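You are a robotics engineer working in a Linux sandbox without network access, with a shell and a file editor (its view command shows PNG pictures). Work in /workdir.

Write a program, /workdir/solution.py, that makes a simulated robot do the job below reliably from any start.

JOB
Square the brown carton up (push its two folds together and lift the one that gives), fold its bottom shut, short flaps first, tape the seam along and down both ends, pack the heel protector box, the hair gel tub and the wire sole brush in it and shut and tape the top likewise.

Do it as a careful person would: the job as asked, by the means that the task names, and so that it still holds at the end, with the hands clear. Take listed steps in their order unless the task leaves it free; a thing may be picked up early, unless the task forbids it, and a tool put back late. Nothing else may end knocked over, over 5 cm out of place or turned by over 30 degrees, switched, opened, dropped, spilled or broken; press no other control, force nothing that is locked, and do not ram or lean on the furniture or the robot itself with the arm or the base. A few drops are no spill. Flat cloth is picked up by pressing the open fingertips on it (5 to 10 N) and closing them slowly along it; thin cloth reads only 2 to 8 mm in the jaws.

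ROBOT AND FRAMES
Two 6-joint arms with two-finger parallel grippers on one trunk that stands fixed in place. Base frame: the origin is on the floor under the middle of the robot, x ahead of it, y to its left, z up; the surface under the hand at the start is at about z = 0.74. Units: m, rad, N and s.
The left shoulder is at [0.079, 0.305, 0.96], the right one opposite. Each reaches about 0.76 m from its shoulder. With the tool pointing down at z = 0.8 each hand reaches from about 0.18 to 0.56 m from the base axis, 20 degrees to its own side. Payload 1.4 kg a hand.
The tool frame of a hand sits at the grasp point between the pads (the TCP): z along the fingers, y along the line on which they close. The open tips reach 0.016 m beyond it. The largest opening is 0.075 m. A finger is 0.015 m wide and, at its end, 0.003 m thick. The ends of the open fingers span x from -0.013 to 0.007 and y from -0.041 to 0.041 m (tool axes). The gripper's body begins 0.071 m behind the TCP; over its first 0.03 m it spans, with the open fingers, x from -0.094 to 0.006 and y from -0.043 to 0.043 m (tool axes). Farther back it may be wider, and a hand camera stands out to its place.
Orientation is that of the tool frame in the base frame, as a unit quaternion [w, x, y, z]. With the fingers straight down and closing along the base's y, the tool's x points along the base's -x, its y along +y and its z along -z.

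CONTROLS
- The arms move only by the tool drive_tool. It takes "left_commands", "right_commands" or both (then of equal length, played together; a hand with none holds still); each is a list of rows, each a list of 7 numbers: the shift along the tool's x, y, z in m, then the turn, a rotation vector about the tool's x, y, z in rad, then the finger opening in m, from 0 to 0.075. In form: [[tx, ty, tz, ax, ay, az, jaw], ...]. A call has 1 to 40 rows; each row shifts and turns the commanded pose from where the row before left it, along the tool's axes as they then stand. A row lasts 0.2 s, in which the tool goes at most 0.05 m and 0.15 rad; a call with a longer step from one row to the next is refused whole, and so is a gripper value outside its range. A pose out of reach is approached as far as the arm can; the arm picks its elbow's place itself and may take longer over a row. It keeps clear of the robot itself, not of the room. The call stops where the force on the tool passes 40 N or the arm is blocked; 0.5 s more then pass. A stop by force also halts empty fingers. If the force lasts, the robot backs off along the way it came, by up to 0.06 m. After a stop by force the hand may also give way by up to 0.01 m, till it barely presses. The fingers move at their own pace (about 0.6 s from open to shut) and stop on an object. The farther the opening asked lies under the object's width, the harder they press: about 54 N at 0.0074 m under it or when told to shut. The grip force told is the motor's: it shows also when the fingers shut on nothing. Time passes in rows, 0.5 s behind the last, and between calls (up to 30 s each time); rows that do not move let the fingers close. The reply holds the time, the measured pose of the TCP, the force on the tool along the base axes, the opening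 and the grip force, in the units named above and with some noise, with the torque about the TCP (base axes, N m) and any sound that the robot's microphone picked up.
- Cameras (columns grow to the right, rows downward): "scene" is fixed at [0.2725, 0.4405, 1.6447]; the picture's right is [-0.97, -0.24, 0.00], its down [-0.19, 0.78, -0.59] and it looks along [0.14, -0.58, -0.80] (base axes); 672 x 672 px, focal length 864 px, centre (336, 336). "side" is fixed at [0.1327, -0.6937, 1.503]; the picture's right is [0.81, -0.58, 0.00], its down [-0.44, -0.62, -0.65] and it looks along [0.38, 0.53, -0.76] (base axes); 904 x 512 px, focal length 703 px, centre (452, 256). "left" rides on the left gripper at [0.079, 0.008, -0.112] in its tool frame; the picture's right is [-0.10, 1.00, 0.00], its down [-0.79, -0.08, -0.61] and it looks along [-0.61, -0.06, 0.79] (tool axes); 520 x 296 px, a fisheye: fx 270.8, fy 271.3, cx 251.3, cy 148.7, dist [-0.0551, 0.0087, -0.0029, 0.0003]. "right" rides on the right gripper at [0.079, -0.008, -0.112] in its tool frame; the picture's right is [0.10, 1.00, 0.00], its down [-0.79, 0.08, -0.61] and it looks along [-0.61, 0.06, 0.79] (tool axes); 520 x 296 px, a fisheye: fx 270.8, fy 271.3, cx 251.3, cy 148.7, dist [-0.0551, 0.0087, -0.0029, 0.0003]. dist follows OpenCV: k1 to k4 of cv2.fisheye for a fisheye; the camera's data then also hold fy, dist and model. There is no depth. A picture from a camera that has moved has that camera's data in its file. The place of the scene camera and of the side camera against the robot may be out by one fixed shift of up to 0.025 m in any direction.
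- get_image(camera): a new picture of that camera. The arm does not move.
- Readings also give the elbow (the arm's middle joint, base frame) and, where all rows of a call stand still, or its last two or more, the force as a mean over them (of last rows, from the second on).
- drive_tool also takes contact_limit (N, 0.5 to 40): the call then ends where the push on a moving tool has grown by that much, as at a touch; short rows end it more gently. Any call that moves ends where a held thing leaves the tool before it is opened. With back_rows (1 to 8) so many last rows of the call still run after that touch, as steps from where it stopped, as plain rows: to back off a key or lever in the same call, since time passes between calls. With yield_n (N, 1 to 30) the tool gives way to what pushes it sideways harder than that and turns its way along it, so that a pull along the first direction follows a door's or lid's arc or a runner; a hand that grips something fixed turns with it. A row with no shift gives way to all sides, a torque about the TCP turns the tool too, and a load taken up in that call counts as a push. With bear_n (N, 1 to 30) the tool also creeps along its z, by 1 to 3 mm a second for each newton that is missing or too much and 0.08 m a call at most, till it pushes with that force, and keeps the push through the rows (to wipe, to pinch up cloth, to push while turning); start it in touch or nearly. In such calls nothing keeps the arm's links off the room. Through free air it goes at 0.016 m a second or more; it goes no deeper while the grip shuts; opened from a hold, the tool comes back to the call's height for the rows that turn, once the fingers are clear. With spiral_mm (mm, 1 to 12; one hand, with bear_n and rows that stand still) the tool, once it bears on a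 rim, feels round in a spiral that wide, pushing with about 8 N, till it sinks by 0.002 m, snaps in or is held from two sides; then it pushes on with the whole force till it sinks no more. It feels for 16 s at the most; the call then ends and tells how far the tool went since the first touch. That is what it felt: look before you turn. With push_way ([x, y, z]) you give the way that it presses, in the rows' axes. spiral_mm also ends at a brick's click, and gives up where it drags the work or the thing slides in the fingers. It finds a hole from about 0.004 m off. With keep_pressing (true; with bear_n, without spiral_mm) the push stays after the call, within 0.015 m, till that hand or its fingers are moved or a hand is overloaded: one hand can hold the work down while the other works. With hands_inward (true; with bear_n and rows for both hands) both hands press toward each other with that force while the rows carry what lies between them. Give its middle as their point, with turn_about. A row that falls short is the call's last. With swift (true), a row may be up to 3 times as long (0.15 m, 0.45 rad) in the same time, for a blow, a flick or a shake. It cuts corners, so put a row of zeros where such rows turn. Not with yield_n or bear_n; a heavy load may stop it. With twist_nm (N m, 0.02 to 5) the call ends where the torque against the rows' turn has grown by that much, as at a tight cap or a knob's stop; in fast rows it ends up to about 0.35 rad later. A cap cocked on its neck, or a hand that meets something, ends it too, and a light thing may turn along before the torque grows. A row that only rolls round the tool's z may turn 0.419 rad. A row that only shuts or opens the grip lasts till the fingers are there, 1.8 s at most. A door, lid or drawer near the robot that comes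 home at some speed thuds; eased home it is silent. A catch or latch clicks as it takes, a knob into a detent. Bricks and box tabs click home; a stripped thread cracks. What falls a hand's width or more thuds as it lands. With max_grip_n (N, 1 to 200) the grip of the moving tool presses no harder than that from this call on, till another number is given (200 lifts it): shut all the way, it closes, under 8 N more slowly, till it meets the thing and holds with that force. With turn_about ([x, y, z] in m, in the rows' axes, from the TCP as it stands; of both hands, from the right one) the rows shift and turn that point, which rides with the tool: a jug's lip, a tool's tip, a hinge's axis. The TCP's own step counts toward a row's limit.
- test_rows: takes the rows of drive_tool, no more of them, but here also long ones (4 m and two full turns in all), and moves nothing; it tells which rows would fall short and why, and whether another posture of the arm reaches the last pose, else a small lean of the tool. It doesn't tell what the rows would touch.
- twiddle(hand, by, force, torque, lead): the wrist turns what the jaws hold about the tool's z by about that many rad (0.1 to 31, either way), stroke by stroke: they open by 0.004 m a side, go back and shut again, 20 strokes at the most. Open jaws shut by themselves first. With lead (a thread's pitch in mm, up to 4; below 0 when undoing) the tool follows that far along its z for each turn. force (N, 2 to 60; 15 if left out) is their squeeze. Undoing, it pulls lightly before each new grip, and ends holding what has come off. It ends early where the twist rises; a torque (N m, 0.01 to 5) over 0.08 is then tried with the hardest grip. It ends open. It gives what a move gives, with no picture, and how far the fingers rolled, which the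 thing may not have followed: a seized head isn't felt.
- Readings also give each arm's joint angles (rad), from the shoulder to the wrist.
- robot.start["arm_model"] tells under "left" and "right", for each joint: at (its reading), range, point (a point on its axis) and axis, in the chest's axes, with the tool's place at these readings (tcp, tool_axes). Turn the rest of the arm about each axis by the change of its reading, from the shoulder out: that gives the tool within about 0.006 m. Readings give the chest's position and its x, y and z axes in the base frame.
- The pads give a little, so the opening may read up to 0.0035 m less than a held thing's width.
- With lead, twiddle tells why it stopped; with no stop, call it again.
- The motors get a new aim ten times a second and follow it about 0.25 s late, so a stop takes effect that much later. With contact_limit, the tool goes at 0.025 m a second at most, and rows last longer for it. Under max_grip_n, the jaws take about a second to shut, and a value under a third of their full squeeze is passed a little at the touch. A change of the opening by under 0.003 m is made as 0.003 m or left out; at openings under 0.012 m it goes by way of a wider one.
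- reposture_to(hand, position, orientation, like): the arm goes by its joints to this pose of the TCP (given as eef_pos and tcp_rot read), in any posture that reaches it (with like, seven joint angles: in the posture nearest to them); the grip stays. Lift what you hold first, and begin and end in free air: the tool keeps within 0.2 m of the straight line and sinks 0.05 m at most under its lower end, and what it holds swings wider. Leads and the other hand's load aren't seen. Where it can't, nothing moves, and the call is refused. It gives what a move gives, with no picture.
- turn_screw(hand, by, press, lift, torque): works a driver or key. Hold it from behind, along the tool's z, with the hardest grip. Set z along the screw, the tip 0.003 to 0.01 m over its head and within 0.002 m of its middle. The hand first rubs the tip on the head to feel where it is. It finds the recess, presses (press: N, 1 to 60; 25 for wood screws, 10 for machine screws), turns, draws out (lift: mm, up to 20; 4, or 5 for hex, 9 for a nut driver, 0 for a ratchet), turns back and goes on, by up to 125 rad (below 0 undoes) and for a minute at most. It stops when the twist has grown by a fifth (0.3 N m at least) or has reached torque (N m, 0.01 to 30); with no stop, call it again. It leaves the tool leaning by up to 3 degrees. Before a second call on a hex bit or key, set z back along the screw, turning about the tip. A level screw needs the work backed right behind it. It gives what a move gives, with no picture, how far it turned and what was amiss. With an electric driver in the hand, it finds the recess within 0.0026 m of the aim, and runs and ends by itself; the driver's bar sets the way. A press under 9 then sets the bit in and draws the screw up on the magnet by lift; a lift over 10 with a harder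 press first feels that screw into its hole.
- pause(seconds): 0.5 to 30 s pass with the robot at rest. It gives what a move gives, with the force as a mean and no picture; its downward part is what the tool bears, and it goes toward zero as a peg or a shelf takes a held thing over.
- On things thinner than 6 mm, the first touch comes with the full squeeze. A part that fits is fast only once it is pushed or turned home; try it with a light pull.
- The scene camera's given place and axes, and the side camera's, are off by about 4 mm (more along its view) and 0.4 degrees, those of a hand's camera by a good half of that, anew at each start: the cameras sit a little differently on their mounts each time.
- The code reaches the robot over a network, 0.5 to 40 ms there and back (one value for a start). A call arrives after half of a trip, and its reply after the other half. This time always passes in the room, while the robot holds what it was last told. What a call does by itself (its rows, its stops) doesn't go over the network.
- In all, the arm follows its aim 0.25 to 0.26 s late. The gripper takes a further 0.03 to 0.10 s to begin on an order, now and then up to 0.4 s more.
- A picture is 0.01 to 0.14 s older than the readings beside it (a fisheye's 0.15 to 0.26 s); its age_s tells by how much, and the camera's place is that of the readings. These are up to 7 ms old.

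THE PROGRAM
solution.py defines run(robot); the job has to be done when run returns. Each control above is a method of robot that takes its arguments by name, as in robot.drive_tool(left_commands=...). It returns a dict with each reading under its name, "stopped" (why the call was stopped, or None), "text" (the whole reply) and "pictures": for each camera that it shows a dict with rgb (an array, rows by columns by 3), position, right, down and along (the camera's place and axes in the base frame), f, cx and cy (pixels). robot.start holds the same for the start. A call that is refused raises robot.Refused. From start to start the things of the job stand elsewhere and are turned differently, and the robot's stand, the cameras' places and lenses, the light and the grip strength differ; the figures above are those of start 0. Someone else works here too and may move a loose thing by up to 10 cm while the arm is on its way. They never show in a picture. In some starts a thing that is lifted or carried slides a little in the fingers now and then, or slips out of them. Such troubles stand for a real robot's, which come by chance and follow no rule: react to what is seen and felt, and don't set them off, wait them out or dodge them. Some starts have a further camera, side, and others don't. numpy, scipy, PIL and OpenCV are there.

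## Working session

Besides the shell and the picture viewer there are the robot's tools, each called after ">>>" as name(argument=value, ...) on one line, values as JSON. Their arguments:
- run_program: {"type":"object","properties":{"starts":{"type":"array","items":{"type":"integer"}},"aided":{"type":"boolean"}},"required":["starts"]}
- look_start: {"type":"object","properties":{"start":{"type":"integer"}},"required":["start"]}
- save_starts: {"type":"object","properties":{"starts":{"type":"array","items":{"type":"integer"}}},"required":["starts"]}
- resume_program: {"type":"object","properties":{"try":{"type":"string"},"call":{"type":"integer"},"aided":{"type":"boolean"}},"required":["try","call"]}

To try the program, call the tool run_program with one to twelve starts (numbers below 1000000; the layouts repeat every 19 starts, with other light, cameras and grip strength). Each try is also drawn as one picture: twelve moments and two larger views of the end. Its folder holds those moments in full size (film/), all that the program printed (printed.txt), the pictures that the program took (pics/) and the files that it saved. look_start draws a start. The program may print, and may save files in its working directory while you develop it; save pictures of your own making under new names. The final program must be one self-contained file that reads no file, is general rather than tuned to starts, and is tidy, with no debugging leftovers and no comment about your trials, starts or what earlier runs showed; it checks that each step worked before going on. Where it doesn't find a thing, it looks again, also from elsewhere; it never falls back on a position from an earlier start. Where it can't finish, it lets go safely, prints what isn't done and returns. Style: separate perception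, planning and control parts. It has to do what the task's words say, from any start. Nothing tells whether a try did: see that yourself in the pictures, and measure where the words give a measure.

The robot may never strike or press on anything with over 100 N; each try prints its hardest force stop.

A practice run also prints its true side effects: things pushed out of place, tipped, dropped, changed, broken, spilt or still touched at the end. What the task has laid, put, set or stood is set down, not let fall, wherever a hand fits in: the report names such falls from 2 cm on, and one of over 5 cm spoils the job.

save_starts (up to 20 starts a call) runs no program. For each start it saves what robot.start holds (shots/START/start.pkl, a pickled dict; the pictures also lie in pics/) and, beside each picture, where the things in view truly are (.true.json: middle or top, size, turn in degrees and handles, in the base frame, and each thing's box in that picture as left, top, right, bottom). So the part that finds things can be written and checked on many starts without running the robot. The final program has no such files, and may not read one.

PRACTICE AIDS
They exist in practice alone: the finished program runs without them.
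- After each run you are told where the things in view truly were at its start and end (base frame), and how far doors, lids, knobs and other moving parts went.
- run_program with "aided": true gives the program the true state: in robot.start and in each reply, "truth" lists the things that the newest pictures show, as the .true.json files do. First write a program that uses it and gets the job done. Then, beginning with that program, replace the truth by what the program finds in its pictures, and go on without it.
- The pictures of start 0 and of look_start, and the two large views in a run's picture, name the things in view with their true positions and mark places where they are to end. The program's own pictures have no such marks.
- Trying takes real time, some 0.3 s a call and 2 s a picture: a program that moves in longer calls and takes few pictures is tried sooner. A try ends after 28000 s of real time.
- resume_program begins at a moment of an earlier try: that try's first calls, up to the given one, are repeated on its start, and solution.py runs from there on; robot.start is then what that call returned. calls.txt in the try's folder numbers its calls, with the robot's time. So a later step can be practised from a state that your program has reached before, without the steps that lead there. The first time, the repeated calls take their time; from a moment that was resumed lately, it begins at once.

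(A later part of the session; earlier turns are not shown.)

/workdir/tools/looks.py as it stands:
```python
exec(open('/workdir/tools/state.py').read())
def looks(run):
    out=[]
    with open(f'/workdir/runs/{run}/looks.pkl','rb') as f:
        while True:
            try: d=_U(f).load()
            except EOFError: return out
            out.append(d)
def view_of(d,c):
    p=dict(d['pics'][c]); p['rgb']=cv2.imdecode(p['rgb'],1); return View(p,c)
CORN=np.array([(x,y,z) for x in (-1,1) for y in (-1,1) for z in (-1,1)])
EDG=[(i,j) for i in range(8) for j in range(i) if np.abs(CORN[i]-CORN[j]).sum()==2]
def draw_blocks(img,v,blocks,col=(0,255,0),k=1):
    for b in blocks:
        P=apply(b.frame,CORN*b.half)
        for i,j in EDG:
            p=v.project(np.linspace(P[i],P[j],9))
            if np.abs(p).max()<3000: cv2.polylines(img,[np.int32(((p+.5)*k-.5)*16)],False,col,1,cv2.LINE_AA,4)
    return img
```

```bash
cd /workdir && cat src/dbg.py tmp/mod.py
```

```text
# ---- development helpers
import pickle, sys, os, json
np.set_printoptions(precision=4, suppress=True, linewidth=200)
MEM={}
import io
class _P(pickle.Pickler):
    def persistent_id(s,o): return o.__name__ if isinstance(o,type) and globals().get(o.__name__) is o and o.__module__==__name__ else None
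    def reducer_override(s,o):
        if type(o).__module__==__name__ and not isinstance(o,type) and hasattr(o,'__dict__') and not callable(o): return (object.__new__,(type(o),),o.__dict__)
        return NotImplemented
class _U(pickle.Unpickler):
    def persistent_load(s,n): return globals()[n]
def pdump(o,f):
    with open(f,'wb') as h: _P(h).dump(o)
def pload(f):
    with open(f,'rb') as h: return _U(h).load()
def _key(r):
    return '/workdir/states/'+'_'.join(str(v) for v in [r['time_s'],*r['left_eef_pos'],*r['right_eef_pos']])+'.pkl'
def mark(rig,tag=''):
    """remember the bookkeeping so that a try can be resumed here"""
    rig.rest(); MEM['n']=rig.robot.n
    pdump(dict(arms=[{k:v for k,v in a.__dict__.items() if k not in ('kin','body','pose','force','moment','width','q')} for a in rig.arms],mem=MEM),_key(rig.reply))
    print(f"<{tag}t{rig.reply['time_s']} c{rig.robot.n}>",end=' ')
class Counter:
    def __init__(s,r): s._r=r; s.n=0; s.start=r.start; s.Refused=r.Refused
    def __getattr__(s,k):
        f=getattr(s._r,k)
        def g(**kw):
            s.n+=1
            return f(**kw)
        return g
def get_rig(robot):
    robot=Counter(robot)
    rig=Rig(robot, robot.start.get('arm_model') or pickle.load(open('/workdir/shots/0/start.pkl','rb'))['arm_model'])
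    r=robot.start; now=np.array([r['time_s'],*r['left_eef_pos'],*r['right_eef_pos']])
    cand=sorted((np.linalg.norm((np.array(f[:-4].split('_'),float)-now)*([0.002]+[1]*6)),-os.path.getmtime('/workdir/states/'+f),f) for f in os.listdir('/workdir/states'))
    if r['time_s']>0: print('resume at',now,'nearest',cand[0][0])
    if r['time_s']>0 and cand[0][0]<0.03:
        d=pload('/workdir/states/'+cand[0][2])
        if 'arms' in d:
            for a,v in zip(rig.arms,d['arms']): a.__dict__.update(v)
        else:
            for a,t,j in zip(rig.arms,d['told'],d['jaw']): a.told=t; a.aim=t; a.jaw=j
        MEM.update(d['mem']); robot.n=MEM.get('n',0)
    return rig
def tip_pose(p,R):
    return pose(np.array(p)-0.016*R[:,2],R)
def flat_frame(th):
    c=th['brown carton']
    return pose([c['centre'][0],c['centre'][1],0.74],rot(Z*c['yaw']*DEG))
def things(reply):
    t=reply.get('truth')
    if t is None: return {}
    if isinstance(t,dict): t=t.get('things',t)
    return {x['name']:x for x in t}
def tr(rig, names=None):
    th=things(rig.reply)
    out=[]
    c=th.get('brown carton')
    w=th.get('brown carton left wall') or th.get('brown carton right wall')
    if w and w['now']>60: out.append(box_str(th))
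    elif c: out.append(f"C{c['centre']} y{c['yaw']:.0f} t{c['tilt']}".replace(', ',' '))
    g=lambda n: f"{th['brown carton '+n]['now']:.0f}" if 'brown carton '+n in th else '?'
    if th:
        out.append('W '+g('left wall')+' '+g('right wall'))
        for e in ('bottom','top'): out.append(e[0]+' '+' '.join(g(f'{s} {e} flap') for s in ('left','right','front','back')))
    for n in names or []:
        if n in th: out.append(f"{n.split()[-1]} {th[n]['centre']} y{th[n]['yaw']} t{th[n].get('tilt')}".replace(', ',' '))
    return '|'.join(out)
def I(v,k=1): return '('+' '.join(f'{x*k:.0f}' for x in v)+')'
def st(rig, tag, arms=None, names=None):
    s=f"[{tag}] "
    for a in (rig.arms if arms is None else arms):
        d=a.pose[:3,3]-a.aim[:3,3]
        s+=f"{a.side[0].upper()}{I(a.pose[:3,3],1000)} lag{I(d,1000)} F{I(a.force)} "
    extra=''
    print(s+tr(rig,names), ('STOP '+str(rig.reply['stopped'])[:80]) if rig.reply.get('stopped') else '', extra or '')
_n=[0]
def snap(rig, tag, *cams):
    for c in cams:
        r=rig.robot.get_image(camera=c)
        if 'truth' in r: rig.reply=dict(rig.reply, truth=r['truth'])
        p=r['pictures'][c]
        _n[0]+=1
        cv2.imwrite(f"s{_n[0]:03d}_{tag}_{c}.png", p['rgb'][:,:,::-1])
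        pickle.dump(dict(pic=p, truth=things(r), q={a.side:a.q for a in rig.arms}, pose={a.side:a.pose for a in rig.arms}), open(f"s{_n[0]:03d}_{tag}_{c}.pkl",'wb'))

LOG=[]
_follow=Rig.follow
def _logged(self,*a,**k):
    for arm,p in a[0].items():
        m=min(arm.kin.margin(arm.loaded(*(s if isinstance(s,tuple) else (s,NO_FORCE)))) for s in p)
        if m<0.01: print('!!MARGIN',arm.side,round(m,3))
    r=_follow(self,*a,**k)
    extra=[l for l in self.reply['text'].split('\n') if not l.startswith(('time_s','left_','right_','chest','left joints allow','right joints allow')) and 'stops so far' not in l]
    extra=[l for l in extra if l.strip()!='heard: rip']
    if extra: print('  <'+' | '.join(extra).replace('heard: ','').replace('; the commanded pose is now the measured one','').replace('stopped in ','')[:150]+'>',end='')
    LOG.append(dict(t=self.reply['time_s'],stop=r,truth=things(self.reply),**{x.side:dict(told=x.told.copy(),aim=x.aim.copy(),text=self.reply['text'],pose=x.pose.copy(),q=x.q.copy(),F=x.force.copy(),M=x.moment.copy(),w=x.width) for x in self.arms}))
    with open('log.pkl','ab') as f: pickle.dump(LOG[-1],f)
    return r
Rig.follow=_logged
def load_log(d):
    out=[]
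    with open(d+'/log.pkl','rb') as f:
        while True:
            try: out.append(pickle.load(f))
            except EOFError: return out

def true_carton(th,nan=False):
    NAMES={0:'right',1:'front',2:'left',3:'back'}
    g=lambda n: th.get('brown carton'+n)
    w=g(' left wall') or g(' right wall')
    ang=w['now'] if w else 180-g(' back wall')['now'] if g(' back wall') else 90
    c=Carton(np.eye(4),(ang-90)*DEG); A=[];B=[]
    for s,n in NAMES.items():
        t=g('' if n=='front' else f' {n} wall')
        if t: A.append(apply(c.wall(s),[0,0.0018,0])); B.append(t['centre'])
        for e,en in ((-1,'bottom'),(1,'top')):
            t=g(f' {n} {en} flap')
            if t: A.append(c.flap(s,e)[:3,3]); B.append(t['pivot']); c.flaps[e][s]=t['now']*DEG
            elif nan: c.flaps[e][s]=np.nan
    A=np.array(A);B=np.array(B)
    if len(A)<3: return None
    R=Rotation.align_vectors(B-B.mean(0),A-A.mean(0))[0].as_matrix()
    c.frame=pose(B.mean(0)-R@A.mean(0),R)
    return c
def box_str(th):
    c=true_carton(th)
    return '?' if c is None else f"box{I(c.frame[:3,3],1000)} yaw{yaw_of(c.frame)/DEG:.0f} up{I(c.frame[:3,2],100)}"
def true_blocks(th, carton=True, skip=()):
    out=[]
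    for n,t in th.items():
        if 'size' in t and 'centre' in t and not n.startswith('brown') and n not in skip:
            out.append(Block(pose(t['centre'],rot(Z*t['yaw']*DEG)),t['size']))
    if carton and true_carton(th): out+=list(true_carton(th).panels().values())
    return out
def see(rig,cams=('scene','side')):
    """merge what the fixed cameras truly show into MEM['th']"""
    th={k:v for k,v in MEM.get('th',{}).items() if not k.startswith('brown')}
    for c in cams:
        try: th.update(things(rig.robot.get_image(camera=c)))
        except rig.robot.Refused: pass
    MEM['th']=th; rig.reply=dict(rig.reply,truth=list(th.values()))
    return th
def why(arm,stages,jaw,k=3):
    """which stage, ball and block bind the best reachable candidates"""
    m=np.min([arm.margin(s.poses,s.push) for s in stages],0); ok=np.flatnonzero(m>0.05)
    if not len(ok): print('no reach; best',m.max(),[round(float(arm.margin(s.poses,s.push).max()),2) for s in stages]); return
    B=[arm.body.balls(arm.kin.joints(s.poses[ok]),arm.held(jaw)) for s in stages]
    room=np.array([s.space.room(b) for s,b in zip(stages,B)])
    for j in np.argsort(-room.min(0))[:k]:
        i=room[:,j].argmin(); d=stages[i].space.distances(B[i][j][2:]); w=np.unravel_index(d.argmin(),d.shape)
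        print(' z',I(stages[i].poses[ok[j]][:3,2],100),'x',I(stages[i].poses[ok[j]][:3,0],100),'rooms',I(room[:,j],1000),'ball,block',int(w[0]),int(w[1]),I([d.min()],1000))

def named_like(c,R):
    z180=lambda c: Carton(c.frame@pose(R=rot(Z*math.pi)),c.skew,{e:np.roll(c.flaps[e],2) for e in (-1,1)})
    return max((c,c.flipped(),z180(c),z180(c.flipped())),key=lambda k:np.trace(k.frame[:3,:3].T@R))
def true_sheet(th):
    F=flat_frame(th); return Carton.lying(F[0,3],F[1,3],yaw_of(F),88*DEG)
def cs(c): return f"c{I(c.frame[:3,3],1000)} yaw{yaw_of(c.frame)/DEG:.0f} z{I(c.frame[:3,2],100)} sk{c.skew/DEG:.0f} +{I(c.flaps[1]/DEG)} -{I(c.flaps[-1]/DEG)}"

class TrueEye:
    """stands in for perception while the steps are developed"""
    def __init__(s,rig):
        s.rig=rig; s.carton=None; s.th={}
        if 'eye' in MEM: s.__dict__.update(MEM['eye'])
        else: s.th.update(things(rig.robot.start))
    def save(s): MEM['eye']={k:v for k,v in s.__dict__.items() if k!='rig'}
    def look(s,expected=None,cams=('scene','side','left','right')):
        th=record('look',cams,expected or s.carton)
        old=expected or s.carton; CTX.pop('R',None); s.th={k:v for k,v in s.th.items() if not k.startswith('brown')}; s.th.update(th)
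        c=true_carton(th,True)
        if c is not None:
            if old is None: old=true_sheet(th)
            s.carton=named_like(c,old.frame[:3,:3])
            for e in (-1,1): s.carton.flaps[e]=np.where(np.isnan(s.carton.flaps[e]),old.flaps[e],s.carton.flaps[e])
        s.save(); return s.carton
    NAMES={'gun':'red tape gun','board':'goods board',**{g.name:g.name for g in GOODS}}
    held=()
    def frame(s,name): t=s.th[s.NAMES[name]]; return pose(t['centre']-Z*t['size'][2]/2*(name not in ('gun','board')),rot(Z*t['yaw']*DEG))
    @property
    def board(s): return Block(s.frame('board'),(0.17,0.22,0.008))
    @property
    def gun(s): return s.frame('gun')
    def blocks(s,but=()):
        out=true_blocks(s.th,False,[s.NAMES.get(n) for n in (*but,'gun',*s.held)])
        return out+(Gun.blocks(s.gun) if 'gun' not in (*but,*s.held) and 'red tape gun' in s.th else [])
    def lift(s,name): s.look(); s.held=(*s.held,name); s.save(); return s.frame(name)
    def set_down(s,name,goal):
        s.held=tuple(n for n in s.held if n!=name); s.look(); print('set',name,I(s.frame(name)[:3,3]-goal[:3,3],1000),round(wrap(yaw_of(s.frame(name))-yaw_of(goal))/DEG),'tilt',s.th[s.NAMES[name]].get('tilt'))
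    def see_held(s,name,T):
        s.look(); t=s.th[s.NAMES[name]]; c=np.array(t['centre']); d=unit(c-t['handles'][0]); e=unit(-T[:3,:3]@vec(-0.095,-0.0177,0))
        print('held off',I((c-T[:3,3])@s.carton.frame[:3,:3],1000),I(np.cross(e,d)@s.carton.frame[:3,:3]/DEG)); return pose(c,rot(np.cross(e,d))@T[:3,:3])

CTX={}
def DBG(*a): print(*a)
def MARK(): CTX['eye'].save(); mark(CTX['rig'])
def SHOW(tag):
    rig=CTX['rig']; th=things(rig.reply)
    c=true_carton(th); old=CTX['eye'].carton
    if c is not None and old is not None: c=named_like(c,CTX.get('R',old.frame[:3,:3])); CTX['R']=c.frame[:3,:3]
    print(f'[{tag}]',cs(c).replace('z(0 0 100)','').replace('-0 ','0 ').replace('-0)','0)').replace('z(0 0 100)','').split(' -(')[0] if c else '?')
def get_job(robot):
    rig=get_rig(robot); eye=TrueEye(rig); CTX.update(rig=rig,eye=eye); return Job(rig,eye)
def ROLLER():
    R=CTX['rig'].right; c=CTX['eye'].carton
    print(I((apply(R.pose,R.point)-apply(R.aim,R.point))@c.frame[:3,:3],1000)+I(R.force@c.frame[:3,:3]),end=' ')
def GOOD(g):
    th={}
    for c in ('scene','right'): th.update(things(CTX['rig'].robot.get_image(camera=c)))
    t=th.get(g.name); c=CTX['eye'].carton
    print('   good',(I(apply(inverse(c.frame),t['centre'])+Z*(0.0446-g.size[2]/2),1000),round(wrap(t['yaw']*DEG-yaw_of(c.frame))/DEG),t.get('tilt')) if t else '?')

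def record(tag,cams,expected):
    """take pictures and keep them with the truth, for work on the perception"""
    rig=CTX['rig']; th={}; pics={}; seen={}
    for c in cams:
        try: r=rig.robot.get_image(camera=c)
        except rig.robot.Refused: continue
        th.update(things(r)); seen[c]=things(r); pics[c]=dict(r['pictures'][c],rgb=cv2.imencode('.png',r['pictures'][c]['rgb'])[1])
    rig.reply=dict(rig.reply,truth=list(th.values()))
    with open('looks.pkl','ab') as f: _P(f).dump(dict(tag=tag,step=[x.function for x in __import__('inspect').stack(0)[2:5]],t=rig.reply['time_s'],pics=pics,truth=th,seen=seen,expected=expected,held=CTX['eye'].held,
        arms={a.side:dict(pose=a.pose,q=a.q,width=a.width,cargo=a.cargo,force=a.force,told=a.told) for a in rig.arms}))
    return th
def REC(tag,arms): record(tag,('scene','side',*[a.side for a in arms]),CTX['eye'].carton)
exec(open('/workdir/tools/looks.py').read())
def P(frame,parts): return [Block(frame@pose(m[:3],rot(Z*m[3]*DEG)),s,p,d) for m,s,p,d in parts]
GUN=[((-0.0905,-0.0177,0,0),(0.127,0.022,0.032),RED,False),((0.034,0.008,0.0,0),(0.11,0.11,0.048),TAPE,True),((0.034,0.008,0.001,0),(0.076,0.076,0.048),RED,True),((0.1415,-0.0505,0,0),(0.023,0.023,0.05),PLAIN,True),((0.105,-0.0075,0,-65),(0.09,0.001,0.048),TAPE,False)]
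PARTS={'red tape gun':GUN,'heel protector box':[((0,0,0,0),(0.075,0.05,0.032),PINK,False)],'hair gel tub':[((0,0,0.012,0),(0.054,0.054,0.012),BLUE,True),((0,0,-0.006,0),(0.047,0.047,0.025),BLUE,True)],
 'wire sole brush':[((0.033,0,-0.006,0),(0.074,0.029,0.014),WOOD,False),((-0.036,0.0045,-0.006,5.5),(0.067,0.0135,0.014),WOOD,False),((-0.036,-0.0045,-0.006,-5.5),(0.067,0.0135,0.014),WOOD,False),((0.04,0,0.002,0),(0.052,0.025,0.01),BRISTLE,False)],'goods board':[((0,0,0,0),(0.17,0.22,0.008),SLATE,False)]}
def solids(th):
    out=[]
    c=true_carton(th)
    if c is not None: out+=list(c.panels().values())
    for n,parts in PARTS.items():
        if n in th: out+=P(pose(th[n]['centre'],rot(Z*th[n]['yaw']*DEG)),parts)
    return out
def overlay(v,S,k=2):
    im=cv2.resize(v.rgb[:,:,::-1],None,fx=k,fy=k,interpolation=cv2.INTER_CUBIC)
    o,p,w=S.edges(v,3); W=apply(S.frames[o],p[:,None])[:,0]
    r=W-v.place; dist=np.linalg.norm(r,axis=1); dep,_,_=S.cast(v.place,r/dist[:,None])
    for q in v.project(W[dep>dist-0.002]): cv2.circle(im,tuple(np.int32((q+.5)*k)),0,(0,255,0),-1)
    return im
def full_view(d,c):
    v=view_of(d,c); bs=[]
    for s,a in d['arms'].items():
        b=BODY[s].balls(a['q'],BODY[s].hand(a['width']))
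        if s==c: v.mask_hand(a['pose'],a['width']); b=b[:9]
        bs.append(b+(0,0,0,0.008))
    v.balls=np.vstack(bs); return v
def solve(J,off,w,C,rounds=14):
    """annealed soft assignment in the linear model"""
    d=np.zeros(J.shape[1]); P=np.linalg.inv(C); spread=((J@C)*J).sum(1)
    for k in range(rounds):
        var=0.8**2+spread*0.5**k
        r=off-(J@d)[:,None]
        e=w*np.exp(-0.5*r*r/var[:,None])
        tot=e.sum(1)+0.08
        W=e.sum(1)/tot/(2.0**2+0.5*spread*0.5**k); t=(e*off).sum(1)/(e.sum(1)+1e-12)
        H=(J.T*W)@J+P; d=np.linalg.solve(H,J.T@(W*t))
    r=off-(J@d)[:,None]; found=(w*np.exp(-0.5*r*r/1.2**2)).sum(1)
    return d,np.linalg.inv(H),found
def fit_view(v,S,sig=(0.008,0.008,0.008,0.05,0.05,0.05)):
    C=np.diag(np.square(sig))
    for reach,k in ((30,1),(12,0.25),(6,0.1)):
        t=Trace(v,S,reach)
        if len(t.points)<20: return None
        J=-np.column_stack([t.slopes,np.cross(t.points-v.place,t.slopes)])
        d,cov,found=solve(J,t.offsets,t.weights,C*k*k if k==1 else np.diag(np.square([0.005]*3+[0.05*k+0.01]*3)))
        v.pose=pose(v.place+d[:3],rot(d[3:])@v.pose[:3,:3])
    return cov,found,t,J@d
def show(v,t,found,sh=None,k=1.5):
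    im=cv2.resize(v.rgb[:,:,::-1].astype(np.uint8),None,fx=k,fy=k,interpolation=cv2.INTER_CUBIC)
    m=cv2.resize(v.free,im.shape[1::-1],interpolation=cv2.INTER_NEAREST); im[(m!=cv2.erode(m,np.ones((2,2))))]=(255,0,0)
    px=t.pixels if sh is None else t.pixels+t.across*sh[:,None]
    for q,f in zip(px,found): cv2.circle(im,tuple(np.int32((q+.5)*k*16)),18,(0,255,0) if f>0.25 else (0,0,255),-1,cv2.LINE_AA,4)
    return im
```

```bash
cd /workdir && cat src/b9_plans.py | head -290
```

```text
# =============================================================================
# Planning: how to hold the hand
# =============================================================================

def spread_turns():
    """Tool axes spread evenly over all ways in which the fingers point down or level."""
    out = []
    for slant in np.arange(0, 100, 9) * DEG:
        for heading in np.linspace(0, 2 * math.pi, max(1, round(36 * math.sin(slant))), endpoint=False):
            lean = rot(vec(math.sin(heading), -math.cos(heading), 0) * slant)
            out += [lean @ hand(roll) for roll in np.arange(-180, 180, 15) * DEG]
    return np.array(out)


TURNS = spread_turns()
TIP = vec(-0.003, 0, 0.016)  # the middle of the ends of the fingers
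CAMERA = vec(0.079, 0, -0.112)
OPEN, SHUT, PINCH_JAW = 0.075, 0.0, 0.05
ALL = object()


def turns_about(y, slants=np.arange(-90, 91, 5) * DEG):
    """Tool axes for fingers that close along a level line, either way round."""
    return np.concatenate([rot(np.outer(slants, y)) @ axes(-Z, y * sign) for sign in (1, -1)])


def touching(point, normal, turns, jaw=0.0):
    """Tool poses whose fingertips just touch a face over one of its points."""
    proud = np.abs(normal @ turns)[..., :2] @ vec(0.007, jaw / 2 + 0.003)
    return pose(point + proud[..., None] * normal - turns @ TIP, turns)


class Stage:
    """One moment of a move: the poses to choose from, the push to exert and what stands round the arm."""

    def __init__(self, poses, space, push=np.zeros(3)):
        self.poses, self.space, self.push = poses, space, push


def choose(arm, stages, jaw, cost=0.0, least=0.0):
    """The pick among the stages' poses that leaves most reach and room, as a path; None where there is none."""
    margin = np.min([arm.kin.margin(s.poses) for s in stages], 0)
    able = np.flatnonzero((margin > 0.05) & np.isfinite(cost))
    if not len(able):
        return None
    margin = np.min([arm.margin(s.poses[able], s.push) for s in stages], 0)
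    score = np.where(margin > 0.05, 3 * np.minimum(margin, 0.3), -np.inf) - np.broadcast_to(cost, len(stages[0].poses))[able]
    order = np.argsort(-score)[:2000]
    able, score, held = able[order], score[order], arm.held(jaw)
    room = np.min([s.space.room(arm.body.balls(arm.kin.joints(s.poses[able]), held)) for s in stages], 0)
    score = np.where(room >= least, score + 75 * np.minimum(room, 0.02), -np.inf)
    best = int(score.argmax())
    arm.note = (round(float(margin[order][best]), 2), round(float(room[best]), 4), round(float(room.max()), 4))
    return [(s.poses[able[best]], s.push) for s in stages] if np.isfinite(score[best]) else None


def around(blocks, carton=None, touched=(), balls=None, floors=()):
    """The blocks, the trunk and the carton as obstacles; fingertips may touch the table, the floors and the panels named."""
    panels = carton.panels() if carton else {}
    touched = panels if touched is ALL else touched
    return Obstacles([*blocks, *TRUNK, *(b for k, b in panels.items() if k not in touched)], balls,
                     [TABLE_TOP, *floors, *(panels[k] for k in touched)])


def clearance(carton, blocks):
    """How far the carton's panels stay from the blocks."""
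    grid = np.array([(x, 0, z) for x in (-1, -0.5, 0, 0.5, 1) for z in (-1, 0, 1)])
    points = np.vstack([apply(panel.frame, grid * panel.half) for panel in carton.panels().values()])
    return Obstacles(blocks).distances(np.column_stack([points, np.zeros(len(points))])).min() if blocks else np.inf


def passes(carton, frames, blocks):
    """Whether the carton keeps clear of the blocks on its way through the frames."""
    return min(clearance(carton.moved(T), blocks) for T in frames) >= min(0.008, clearance(carton, blocks) - 0.001)


def each(choices, turns):
    """Every one of the choices with every one of the turns, as two arrays of equal length."""
    choices = np.asarray(choices, float)
    return np.repeat(choices, len(turns), 0), np.tile(turns, (len(choices), 1, 1))


def balls_along(arm, path, jaw):
    return [arm.balls(T, jaw) for T, _ in path]


def facing(target, heading, slant, distance):
    """The tool pose from which the hand's camera sees a point, clear of the fingers, at a slant from straight down."""
    turn = hand(heading, slant - 21 * DEG)
    sight = hand(heading, slant)[:, 2]
    return pose(target - sight * distance - turn @ CAMERA, turn)


def plan_lookout(arm, target, blocks, balls):
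    """A pose for a close look at a point from above."""
    ahead = math.atan2(*(target - arm.kin.base)[1::-1])
    aside, slant, distance = (a.ravel() for a in np.meshgrid(np.arange(-45, 46, 15) * DEG, np.arange(10, 51, 8) * DEG, (0.33, 0.37, 0.42)))
    poses = np.array([facing(target, *choice) for choice in zip(ahead + aside, slant, distance)])
    cost = 0.6 * np.abs(aside) + np.abs(slant - 22 * DEG) + 3 * distance
    return choose(arm, [Stage(poses, around(blocks, balls=balls))], OPEN, cost, 0.025)


# =============================================================================
# Planning: squaring the carton and moving it
# =============================================================================

SQUEEZES = np.array([(2, 8), (3, 16), (5, 20), (9, 20), (14, 20), (20, 18), (28, 16), (38, 14), (50, 11), (65, 9), (80, 8),
                     (92, 6), (102, 3)]) * (DEG, 1)  # opening of the sleeve, and the push between its folds
SQUARING_PLACE = vec(0.435, -0.195, -99 * DEG)  # x, y and yaw
OVERBEND = np.array([105, 115, 125, 135, 141]) * DEG


def amiss(frame, goal):
    """How far a frame is from a goal, turn included."""
    far, turn = gap(frame, goal)
    return far + 0.2 * turn


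def slides_toward(sheet, goal):
    """Places for the flat carton that are nearer to a goal, the best first."""
    turn = gap(sheet.frame, goal.frame)[1]
    frames = [shifted(blend(sheet.frame, goal.frame, share), (x, y, 0)) for share in np.array([1, 0.7, 0.45]) * min(1, 1 / max(turn, 1e-6))
              for x in (0, -0.025, 0.025) for y in (0, -0.025, 0.025, -0.06)]
    return [sheet.moved(T) for T in sorted(frames, key=lambda T: amiss(T, goal.frame))
            if amiss(T, goal.frame) < 0.75 * amiss(sheet.frame, goal.frame)]


def plan_slide(left, right, sheet, goal, blocks):
    """Paths for two fingertips that press on the flat carton and drag it to another place.

    The fingers stand nearly upright on it, for their outer edges do not grip.
    """
    spots = np.array([(x, 0.007, z) for x in (-0.13, -0.065, 0, 0.065, 0.13) for z in (-0.085, 0, 0.085)])
    places = [sheet.moved(blend(sheet.frame, goal.frame, s)) for s in np.linspace(0, 1, 5)]
    if not passes(sheet, [place.frame for place in places], blocks):
        return None
    paths, pivot = {}, None
    for arm, outward in ((left, Y), (right, -Y)):
        spot, turns = each(spots, TURNS[(TURNS[:, 2, 2] < -0.75) & (np.abs(TURNS[:, 2, 1]) < 0.18)])
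        cost = 3 + 3 * turns[:, 2, 2] + 2 * np.abs(turns[:, 2, 1]) - 4 * (spot @ (sheet.frame[:3, :3] + goal.frame[:3, :3]).T) @ outward
        if pivot is not None:
            cost = np.where(np.linalg.norm(spot - pivot, axis=1) > 0.16, cost, np.inf)
        others = balls_along(left, paths[left], SHUT) if paths else [None] * 9
        moments = [(places[0], 0.035, 0), (places[0], 0, 0), *((c, 0, 8) for c in places), (goal, 0, 0), (goal, 0.035, 0)]
        paths[arm] = choose(arm, [Stage(touching(apply(c.frame, spot) + Z * h, Z, turns), around(blocks, c, ALL, balls), -Z * push)
                                  for (c, h, push), balls in zip(moments, others)], SHUT, cost, 0.004)
        if paths[arm] is None:
            return None
        pivot = apply(inverse(sheet.frame), apply(paths[arm][1][0], TIP))
    return paths


def plan_squeeze(left, right, sheet, blocks, gauge, least=0.0):
    """Paths that push the folds together: the left fingertip stays on the table and the right one lifts its fold.

    A fold gives only if it is pushed at the height of its crease. Both hands lean outward with one finger on the table,
    so that the edge of the other finger is at that height; gauge is the opening of the right hand for this. The right
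    one goes on alone till the sleeve is bent so far over that it springs back to square, and then lets it come up.
    """
    u = sheet.frame[:3, 0]
    v = np.cross(Z, u)
    near_fold = vec(*sheet.foot[:2], TABLE + Carton.CARD) - u * Carton.LENGTH / 2
    yaws, signs = np.tile(np.arange(-24, 25, 4) * DEG, 2), np.repeat([1, -1], 13)

    def wall(opening):
        return u * math.cos(opening) + Z * math.sin(opening)

    def diagonal(opening):
        return u * Carton.LENGTH + wall(opening) * Carton.WIDTH

    def stage(edge, slant, jaw, opening, push):
        turns = rot(np.outer(yaws, Z)) @ rot(v * slant) @ axes(-Z, np.outer(signs, u))
        to_edge = TIP - np.sign(slant) * np.outer(signs, Y) * (jaw / 2 + 0.003)
        back = np.sign(slant) * np.outer(0.007 * np.abs(np.sin(yaws)), u)
        sleeve = Carton.lying(*sheet.foot, math.pi / 2 - opening)
        return Stage(pose(edge + back - (turns @ to_edge[..., None])[..., 0], turns), around(blocks, sleeve, ALL), push)

    def far_stage(opening, push, offset=0.0):
        slant = np.interp(opening, (50 * DEG, 135 * DEG), (35 * DEG, 12 * DEG))
        return stage(near_fold + diagonal(opening) + offset, slant, gauge, opening, push)

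    flat, lean = SQUEEZES[0, 0], 33 * DEG
    stages = [stage(near_fold + Z * h - u * 0.016, -lean, SHUT, flat, -Z * push) for h, push in ((0.04, 0), (0, 3))]
    stages += [stage(near_fold, -lean, SHUT, min(a, 85 * DEG), unit(diagonal(a)) @ u * u * push - Z * 3) for a, push in SQUEEZES]
    near = choose(left, stages, SHUT, np.abs(yaws), least)
    stages = [far_stage(flat, -Z * push, Z * h + u * 0.016) for h, push in ((0.04, 0), (0, 3))]
    stages += [far_stage(a, -unit(diagonal(a)) * push - Z * 3 * (a == flat)) for a, push in SQUEEZES]
    stages += [far_stage(a, -wall(a) * 6 + np.cross(wall(a), v) * 4.5) for a in OVERBEND]
    stages += [far_stage(a * DEG, -wall(a * DEG) * push, Z * h) for a, push, h in ((120, 3, 0), (100, 1, 0.003), (85, 0, 0.01))]
    far = choose(right, stages, gauge, np.abs(yaws), least)
    return None if near is None or far is None else {left: near, right: far}


def squaring_place(left, right, sheet, blocks):
    """The flat carton at the place nearest to the best one where the hands have room to square it."""
    best = Carton.lying(*SQUARING_PLACE, sheet.skew)
    places = [Carton.lying(*(SQUARING_PLACE + vec(x, y, yaw * DEG)), sheet.skew)
              for x in (0, -0.015, 0.015, 0.03) for y in (0, 0.015, -0.015, 0.03, -0.03, -0.045) for yaw in (0, -6, 6)]
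    places.sort(key=lambda place: amiss(place.frame, best.frame))
    return next((place for least in (0.01, 0.004) for place in places
                 if clearance(place, blocks) > 1.5 * least and plan_squeeze(left, right, place, blocks, 0.005, least)), best)


def pinches(offsets):
    """Ways to pinch a flap over its free edge, in the flap's frame, and how far along the edge each of them is."""
    slants = np.arange(-75, 76, 5) * DEG
    inward = np.outer(np.sin(slants), X) - np.outer(np.cos(slants), Z)
    along, turns = each(offsets, np.concatenate([axes(inward, Y), axes(inward, -Y)]))
    return along, pose(np.outer(along, X) + vec(0, Carton.CARD / 2, 0.048), turns)


def plan_carry(arm, carton, goal, blocks, balls):
    """A path for a hand that pinches a long flap at the +z end, lifts the carton, turns it and sets it down.

    The hand cannot be held level near the table, so it bends the flap of a lying carton up a little as it takes it.
    """
    lying = carton.frame[2, 2] < 0.5
    level = TABLE + 0.15 if lying else carton.frame[2, 3] + 0.02
    lifted = [shifted(T, Z * (level - T[2, 3])) for T in (carton.frame, goal)]
    places = [*(blend(*lifted, s) for s in np.linspace(0.2 * lying, 1, 7)), shifted(goal, -Z * 0.003)]
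    if not passes(carton, places, blocks):
        return None
    along, pinch = pinches(np.arange(-0.06, 0.061, 0.02))
    bend = -18 * DEG * lying
    moments = [(carton.frame, bend, 0.055), (carton.frame, bend, 0), *((T, 0, 0) for T in places), (places[-1], 0, 0.055)]
    for side in (FAR,) if lying else (FAR, NEAR):
        stages = []
        for T, angle, back in moments:
            there = carton.moved(T)
            solid = [panel for key, panel in there.panels().items() if key != (side, 1)]
            grip = there.flap(side, 1, there.flaps[1][side] + angle) @ pinch @ pose(-Z * back)
            stages.append(Stage(grip, around(blocks + solid, balls=balls)))
        path = choose(arm, stages, PINCH_JAW, 6 * np.abs(along) + 0.5 * np.abs(pinch[:, 0, 2]), 0.002)
        if path:
            return path
    return None


def pushed(carton, side, aside, distance):
    """The standing carton after a push on a wall, so far from the wall's middle along its x."""
    wall = carton.wall(side)
    swing = -aside / 0.0078
    turn = swing * distance / (1 + abs(swing * aside))
    pivot = carton.frame[:3, 3] + wall[:3, 0] / swing
    return carton.moved(turn_about(pivot, Z * turn) @ carton.frame)


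def pushes_toward(carton, x, y, yaw):
    """The pushes that bring the standing carton nearer to a place, the best first."""
    goal = carton.standing(x, y, yaw).frame
    pushes = [(side, share * carton.span(side), distance) for side in (LEFT, NEAR, RIGHT)
              for share in (-0.37, -0.15, 0.15, 0.37) for distance in np.arange(0.015, 0.11, 0.015)]
    rated = sorted((amiss(pushed(carton, *push).frame, goal), push) for push in pushes)
    return [push for left_over, push in rated if left_over < amiss(carton.frame, goal)]


def plan_nudge(arm, carton, side, aside, distance, blocks, balls):
    """A path for a fingertip that gives such a push."""
    states = [pushed(carton, side, aside, d) for d in np.linspace(0, distance, 5)]
    if not passes(carton, [state.frame for state in states], blocks):
        return None
    moments = [(states[0], 0.025), (states[0], 0.012), *((state, 0) for state in states), (states[-1], 0.025)]
    stages = [Stage(touching(apply(state.wall(side), (aside, Carton.CARD + off, -0.01)), state.wall(side)[:3, 1], TURNS),
                    around(blocks, state, [(side, 0)], balls)) for state, off in moments]
    return choose(arm, stages, SHUT, 1 + TURNS[:, :, 2] @ states[2].wall(side)[:3, 1], 0.004)


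def plan_clasp(left, right, carton, goal, blocks):
    """Paths for two hands that clasp the standing carton by its end walls and lay it on its far side.

    Only the pads grip the card, so each hand is open across a near corner, with the end of its outer pad on the wall.
    The carton is turned only part way in the air, and then rolled on over its edge.
    """
    edge = vec(0, Carton.WIDTH / 2 + Carton.CARD, -Carton.HINGE[1] - Carton.FLAP)
    landing = [shifted(goal @ turn_about(edge, X * a * DEG), -Z * 0.004) for a in (28, 19, 10, 0)]
    turning = [blend(carton.frame, landing[0], s) for s in np.linspace(0, 1, 6)]
    places = [carton.frame, *(shifted(T, Z * (TABLE + 0.018 - apply(T, edge)[2])) for T in turning), *landing]
    if not passes(carton, places, blocks):
        return None
    moments = [(places[0], 0.018, 0), (places[0], 0, 0), *((T, 0, 9) for T in places), (places[-1], 0, 0), (goal, 0.018, 0)]
    spin, sign, first, last, cant = (a.reshape(-1, 1) for a in np.meshgrid(
        np.arange(0, 360, 10) * DEG, (1, -1), *[np.array([28, 40, 52]) * DEG] * 2, np.arange(-16, 17, 8) * DEG))
    pad = TIP - sign * Y * OPEN / 2 - np.sign(cant) * X * 0.007
    paths = {}
    for arm, side, out in ((left, LEFT, -X), (right, RIGHT, X)):
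        stages = []
        for i, (T, off, push) in enumerate(moments):
            slant = sign * (last + (first - last) * np.interp(i, (3, 8), (1, 0)))
```

```bash
cd /workdir && cat src/b9_plans.py | tail -n +291
```

```text
            turns = moments[min(i, 9)][0][:3, :3] @ rot(spin * out) @ axes(-out, Z) @ rot(slant * X) @ rot(cant * Y)
            spot = apply(T, out * (Carton.LENGTH / 2 + Carton.CARD + off) + vec(0, -0.037, 0.008))
            stages.append(Stage(pose(spot - (turns @ pad[..., None])[..., 0], turns),
                                around(blocks, carton.moved(T), [(side, 0)]), -T[:3, :3] @ out * push))
        paths[arm] = choose(arm, stages, OPEN, (np.abs(cant) + 0.3 * np.abs(first - last))[:, 0], 0.004)
        if paths[arm] is None:
            return None
    return paths


# =============================================================================
# Planning: shutting the flaps
# =============================================================================

SHORTS_IN = {LEFT: 90 * DEG, RIGHT: 90 * DEG}
BRACING = 42 * DEG  # from this angle on a short flap keeps the sleeve square
CREASE_JAW = 0.064


def plan_roll(arm, carton, side, blocks):
    """A path for fingers that pinch a long flap at its left end, turn it in about its hinge and let it come back.

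    They point nearly along the hinge, or the broad side of the hand would meet the opposite flap.
    """
    along = np.sign(carton.flap(side, 1)[:3, 0] @ carton.frame[:3, 0])
    slants = np.arange(65, 111, 2.5) * DEG
    inward = np.outer(np.sin(slants), X * along) - np.outer(np.cos(slants), Z)
    pinch = pose((-along * 0.083, Carton.CARD / 2, 0.044), np.concatenate([axes(inward, Y), axes(inward, -Y)]))
    back = pinch @ pose(-Z * 0.05)
    first = carton.flaps[1][side]
    moments = [(first, back, 0), (first, pinch, 0), (first, pinch, 5)]
    moments += [(a, pinch, 7) for a in np.linspace(first, 82 * DEG, 6)[1:]]
    moments += [(66 * DEG, pinch, 4), (42 * DEG, pinch, 0), (42 * DEG, back, 0)]
    stages = []
    for angle, grip, push in moments:
        state = carton.folded({**SHORTS_IN, side: angle})
        solid = [panel for key, panel in state.panels().items() if key not in ((side, 1), (side, 0), (LEFT, 1), (LEFT, 0))]
        stages.append(Stage(state.flap(side, 1) @ grip, around(blocks + solid), -Z * push))
    return choose(arm, stages, 0.01, 2 * np.tile(np.abs(slants - 85 * DEG), 2), 0.004)


def plan_brace(arm, carton, blocks):
    """A path for fingers that pinch the right flap and turn it part way in, where it keeps the sleeve square.

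    The hand slants far to the near side, to leave room for the other one.
    """
    _, pinch = pinches([0.025 * np.sign(carton.flap(RIGHT, 1)[:3, 0] @ carton.frame[:3, 1])])
    square = Carton(carton.frame, 0.0, carton.flaps)
    first = carton.flaps[1][RIGHT]
    moments = [(carton, first, 0.05, 0), (carton, first, 0, 0), (square, first, 0, 2),
               *((square, a, 0, 2) for a in np.linspace(first, max(first, BRACING), 4)[1:]),
               *((square, max(first, 15 * DEG), *rest) for rest in ((0, 4), (0, 0), (0.05, 0)))]
    stages = []
    for state, angle, back, push in moments:
        solid = [panel for key, panel in state.panels().items() if key != (RIGHT, 1)]
        stages.append(Stage(state.flap(RIGHT, 1, angle) @ shifted(pinch, Z * back), around(blocks + solid), -Z * push))
    return choose(arm, stages, 0.02, 10 * np.abs(stages[2].poses[:, :3, 2] @ carton.frame[:3, 1] - 0.8))


def plan_crease(arm, carton, side, blocks, early, late):
    """A path for open fingers that fold a short flap in and then pinch it against its wall, so that it stays down.

    One finger leads the flap and the other ends up outside the wall. The balls of the other arm are given for the time
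    till the flap is level and for the time after.
    """
    wall, f = carton.wall(side), carton.frame[:3, 1]
    out = wall[:3, 1]
    turns = np.array([rot(out * pitch) @ rot(np.cross(Z, out) * lean) @ axes(-Z, out * sign) for sign in (1, -1)
                      for pitch in np.arange(-50, 51, 5) * DEG for lean in np.arange(5, 26, 5) * DEG])
    aside, turns = each(np.arange(-0.02, 0.031, 0.01), turns)
    inward = -turns[:, :, 1] * np.sign(turns[:, :, 1] @ out)[:, None]

    def stage(angle, point, finger, balls):
        state = carton.folded({side: angle})
        poses = pose(point + np.outer(aside, f) - inward * finger - turns @ TIP, turns)
        return Stage(poses, around(blocks, state, [(side, 1)], balls))

    angles = np.linspace(min(carton.flaps[1][side], 90 * DEG), 90 * DEG, 6)
    stages = [stage(a, apply(carton.flap(side, 1, a), (0, Carton.CARD + off, 0.05)), CREASE_JAW / 2 + 0.004, early)
              for a, off in zip([angles[0], *angles], [0.016] + [0] * 6)]
    for angle, depth in ((110, 0.025), (130, 0.046), (130, -0.08)):
        stages.append(stage(angle * DEG, apply(wall, (0, -0.011, Carton.HINGE[0] - depth)), 0.0, late))
    stages.insert(0, Stage(shifted(stages[0].poses, Z * 0.03 + out * 0.01), stages[0].space))
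    return choose(arm, stages, CREASE_JAW, 10 * np.abs(aside) + 2 * np.abs(inward[:, 2] - 0.25))


def plan_tuck(arm, carton, blocks, early, late):
    """A path for a fingertip that folds the right flap in and keeps it down while the near flap is turned over it.

    The balls of the other arm are given for the time before and the time after the short flap is down.
    """
    aside, turns = each((0.015, 0.025), TURNS[TURNS[:, 2, 2] < -0.6])

    def stage(angle, off, near, balls):
        state = carton.folded({RIGHT: angle, NEAR: near})
        flap = state.flap(RIGHT, 1)
        share = np.clip(angle / (80 * DEG), 0, 1)
        point = apply(flap, (0, Carton.CARD + off, 0.047)) + np.outer(share * aside, carton.frame[:3, 1])
        return Stage(touching(point, flap[:3, 1], turns), around(blocks, state, [(RIGHT, 1)], balls))

    angles = np.linspace(min(carton.flaps[1][RIGHT], 80 * DEG), 102 * DEG, 7)
    stages = [stage(a, off, 0, early) for a, off in zip([angles[0], *angles], [0.018] + [0] * 7)]
    stages += [stage(angles[-1], 0, near * DEG, late) for near in (45, 80)]
    stages.append(Stage(shifted(stages[-1].poses, Z * 0.08), stages[-1].space))
    stages.insert(0, Stage(shifted(stages[0].poses, Z * 0.03 + carton.frame[:3, 0] * 0.01), stages[0].space))
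    facing = -turns[:, :, 2] @ carton.flap(RIGHT, 1, angles[0])[:3, 1]
    return choose(arm, stages, SHUT, np.where(facing > 0.05, 1 + turns[:, 2, 2], np.inf), 0.002)


CLAMPING = [(0.075, OPEN), (0.035, OPEN), (0.025, 0.058), (0.014, 0.038), (0.005, 0.027), (-0.002, 0.027)]  # height, opening


def plan_clamp(arm, carton, blocks):
    """A path for open fingers that come down on both long flaps and draw together as these shut."""
    u, f = carton.frame[:3, 0], carton.frame[:3, 1]
    turns = turns_about(f)
    shut = around(blocks, carton.folded(dict.fromkeys(range(4), 90 * DEG)), ALL)
    seam = apply(carton.frame, (-0.06, 0, Carton.HINGE[1] + Carton.CARD))
    stages = [Stage(touching(seam + Z * height, Z, turns), shut) for height, _ in CLAMPING]
    stages.append(Stage(stages[-1].poses, shut, -Z * 14))
    path = choose(arm, stages, 0.06, 2 * np.abs(turns[:, :, 2] @ u - 0.65))
    return path and path[:-1]


# =============================================================================
# Planning: taping
# =============================================================================

_END, _TOP = Carton.LENGTH / 2 + Carton.CARD + Gun.RADIUS, Carton.HINGE[1] + Carton.CARD + Gun.RADIUS
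# The roller's x and z on the carton, the gun's tilt in degrees, and its push along x and downward.
UP_AND_ON = [(_END + 0.03, 0, 0, 0, 0), (_END, 0, 0, 0, 0), *((_END - 0.005, z, 0, -5, 0) for z in (0, 0.02, 0.04)),
             (_END - 0.005, _TOP - 0.005, 0, -2, 0), (0.095, _TOP + 0.002, 5, 0, 0), (0.07, _TOP, 8, 0, 0),
             (0.06, _TOP, 10, 0, 4), *((x, _TOP, 12, 0, 8) for x in (0.05, 0.03, 0.01))]
ALONG = [(x, _TOP, tilt, 0, 8) for x, tilt in ((-0.015, 22), (-0.04, 33), (-0.06, 44), (-0.08, 55))]
OVER = [(-0.097, _TOP, 58, 0, 5), (-0.115, _TOP - 0.002, 60, 0, 1), (-_END - 0.01, 0.04, 62, 0, 0), (-_END - 0.006, 0.022, 62, 0, 0)]
DOWN = [(-_END, z, 62, 5, 0) for z in (0.022, 0.011, 0)]
CUTTING = [(-_END, 0, tilt, 2, 0) for tilt in (52, 44, 36, 28, 20)]


def plan_taping(carton, hold, moments):
    """The path of the hand for some moments of the taping; hold is the gun's frame in the hand's."""
    u = carton.frame[:3, 0]
    path = []
    for x, z, tilt, along, down in moments:
        turn = rot(np.cross(u, Z) * tilt * DEG) @ np.column_stack([-Z, u, np.cross(u, Z)])
        path.append((pose(apply(carton.frame, (x, 0, z)) - turn @ Gun.ROLLER, turn) @ inverse(hold), u * along - Z * down))
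    return path


def plan_steady(arm, carton, blocks, balls):
    """A path for a fingertip that presses the shut carton on the table, beside the tape."""
    spot, turns = each([(x, y, Carton.HINGE[1] + Carton.CARD) for x in (-0.03, 0, 0.03, 0.06) for y in (0, 0.035)], TURNS[::2])
    space = around(blocks, carton, ALL, balls)
    stages = [Stage(touching(apply(carton.frame, spot) + Z * h, Z, turns), space, -Z * push) for h, push in ((0.03, 0), (0, 0), (0, 13))]
    return choose(arm, stages, SHUT, 1.5 * (1 + turns[:, 2, 2]), 0.004)


# =============================================================================
# Planning: taking things and setting them down
# =============================================================================

STOWING_TILT = 12


def taking(grips, space):
    """The stages in which a thing is taken at one of the tool poses and lifted."""
    return [Stage(T, space) for T in (grips @ pose(-Z * 0.07), grips, shifted(grips, Z * 0.04))]


def plan_transfer(arm, grips, start, goal, space, jaw, cost=0.0):
    """A path that takes a thing by one of the grips, lifts it, sets it down at the goal and leaves it."""
    return choose(arm, taking(start @ grips, space) + taking(goal @ grips, space)[::-1], jaw, cost, 0.002)


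def good_grips(point, tilts, leans=(0,)):
    """Grips across a good at a point, with the hand's camera toward its +x and raised by the tilts (degrees)."""
    turns = np.array([rot(X * lean * DEG) @ hand(math.pi) @ rot(Y * tilt * DEG) for tilt in tilts for lean in leans])
    return pose(point - turns @ TIP, turns)


def plan_stow(arm, carton, good):
    """A path that lowers a good to its slot in the carton.

    The hand only just fits between the short flaps: tilted, with its camera over the one that is nearer to the slot.
    """
    yaws, end = np.arange(-8, 9, 2) * DEG, np.sign(good.slot[0])
    floor = Carton.CARD - Carton.HINGE[1] + good.grip[2]
    space = around([], carton, [(side, -1) for side in range(4)])
    entering = [((0.05 * end, y, floor + height), lean * DEG) for y, height, lean in ((0.004, 0.19, 16), (0.008, 0.135, 10), (0.005, 0.09, 4))]
    moments = entering + [((*good.slot, floor + height), good.lean) for height in (0.045, 0.03, 0.018, 0.008, 0)]
    stages = [Stage(carton.frame @ pose(place, rot(X * lean) @ rot(np.outer(yaws + math.pi * (end < 0), Z)))
                    @ good_grips(np.zeros(3), [STOWING_TILT]), space) for place, lean in moments]
    return choose(arm, stages, good.size[1], 8 * np.abs(yaws), -0.02)


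def fetching_grips(good):
    """The grips by which a good can be stowed, and what speaks against each."""
    grips = good_grips(good.grip, STOWING_TILT + np.array([-6, 0, 6]), (-12, -6, 0, 6, 12))
    cost = 5 * np.abs(grips[:, 2, 0] - math.sin(STOWING_TILT * DEG)) + 5 * np.abs(grips[:, 2, 1])
    return (good.alike[:, None] @ grips).reshape(-1, 4, 4), np.tile(cost, len(good.alike))


def plan_fetch(arm, good, frame, space):
    grips, cost = fetching_grips(good)
    return choose(arm, taking(frame @ grips, space), good.jaw, cost, 0.002)


def plan_relay(giver, taker, good, frame, board, blocks, carton):
    """A place where one hand can put a good down within reach of the other, and the path for that."""
    places = np.array([pose((x, y, TABLE), rot(Z * yaw)) for x in np.arange(0.3, 0.52, 0.03) for y in np.arange(-0.09, 0.2, 0.03)
                       for yaw in np.arange(0, 360, 20) * DEG])
    outline = np.array([(x, y, 0.004, 0) for x in (-0.5, -0.25, 0, 0.25, 0.5) for y in (-0.5, 0.5)]) * (*good.size[:2], 1, 1)
    on_board = (np.abs(placed(inverse(board.frame) @ places, outline)[..., :2]) < board.half[:2] - 0.006).all((1, 2))
    places[on_board, 2, 3] += 2 * board.half[2]
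    clear = [Obstacles(these).distances(placed(places, outline)).min((1, 2)) for these in ([*blocks, *carton.panels().values()], [board])]
    places = places[(clear[0] > 0.025) & (on_board | (clear[1] > 0.015))]
    space = around(blocks, carton, floors=[board])
    grips, cost = fetching_grips(good)
    poses = places[:, None] @ grips[cost < 0.01][::max(1, len(good.alike) // 4)]
    margin = np.min([taker.kin.margin(stage.poses) for stage in taking(poses, space)], 0)
    roomy = space.room(taker.body.balls(taker.kin.joints(poses), taker.held(good.jaw))) > 0.002
    margin = np.where(roomy, margin, 0).max(1)
    places, margin = places[margin > 0.2], margin[margin > 0.2]
    grips = (good.alike[::max(1, len(good.alike) // 8), None] @ good_grips(good.grip * Z, range(-40, 41, 10), range(-20, 21, 10))).reshape(-1, 4, 4)
    grips = grips[np.min([giver.kin.margin(stage.poses) for stage in taking(frame @ grips, space)], 0) > 0.05]
    which, grips = each(range(len(places)), grips)
    which = which.astype(int)
    cost = 2 + 2 * grips[:, 2, 2] + 3 * np.abs(grips[:, 2, 1]) - 3 * np.minimum(margin[which], 0.4)
    path = len(which) and plan_transfer(giver, grips, frame, places[which], space, good.jaw, cost)
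    return path and (path[4][0] @ inverse(path[1][0]) @ frame, path)
```

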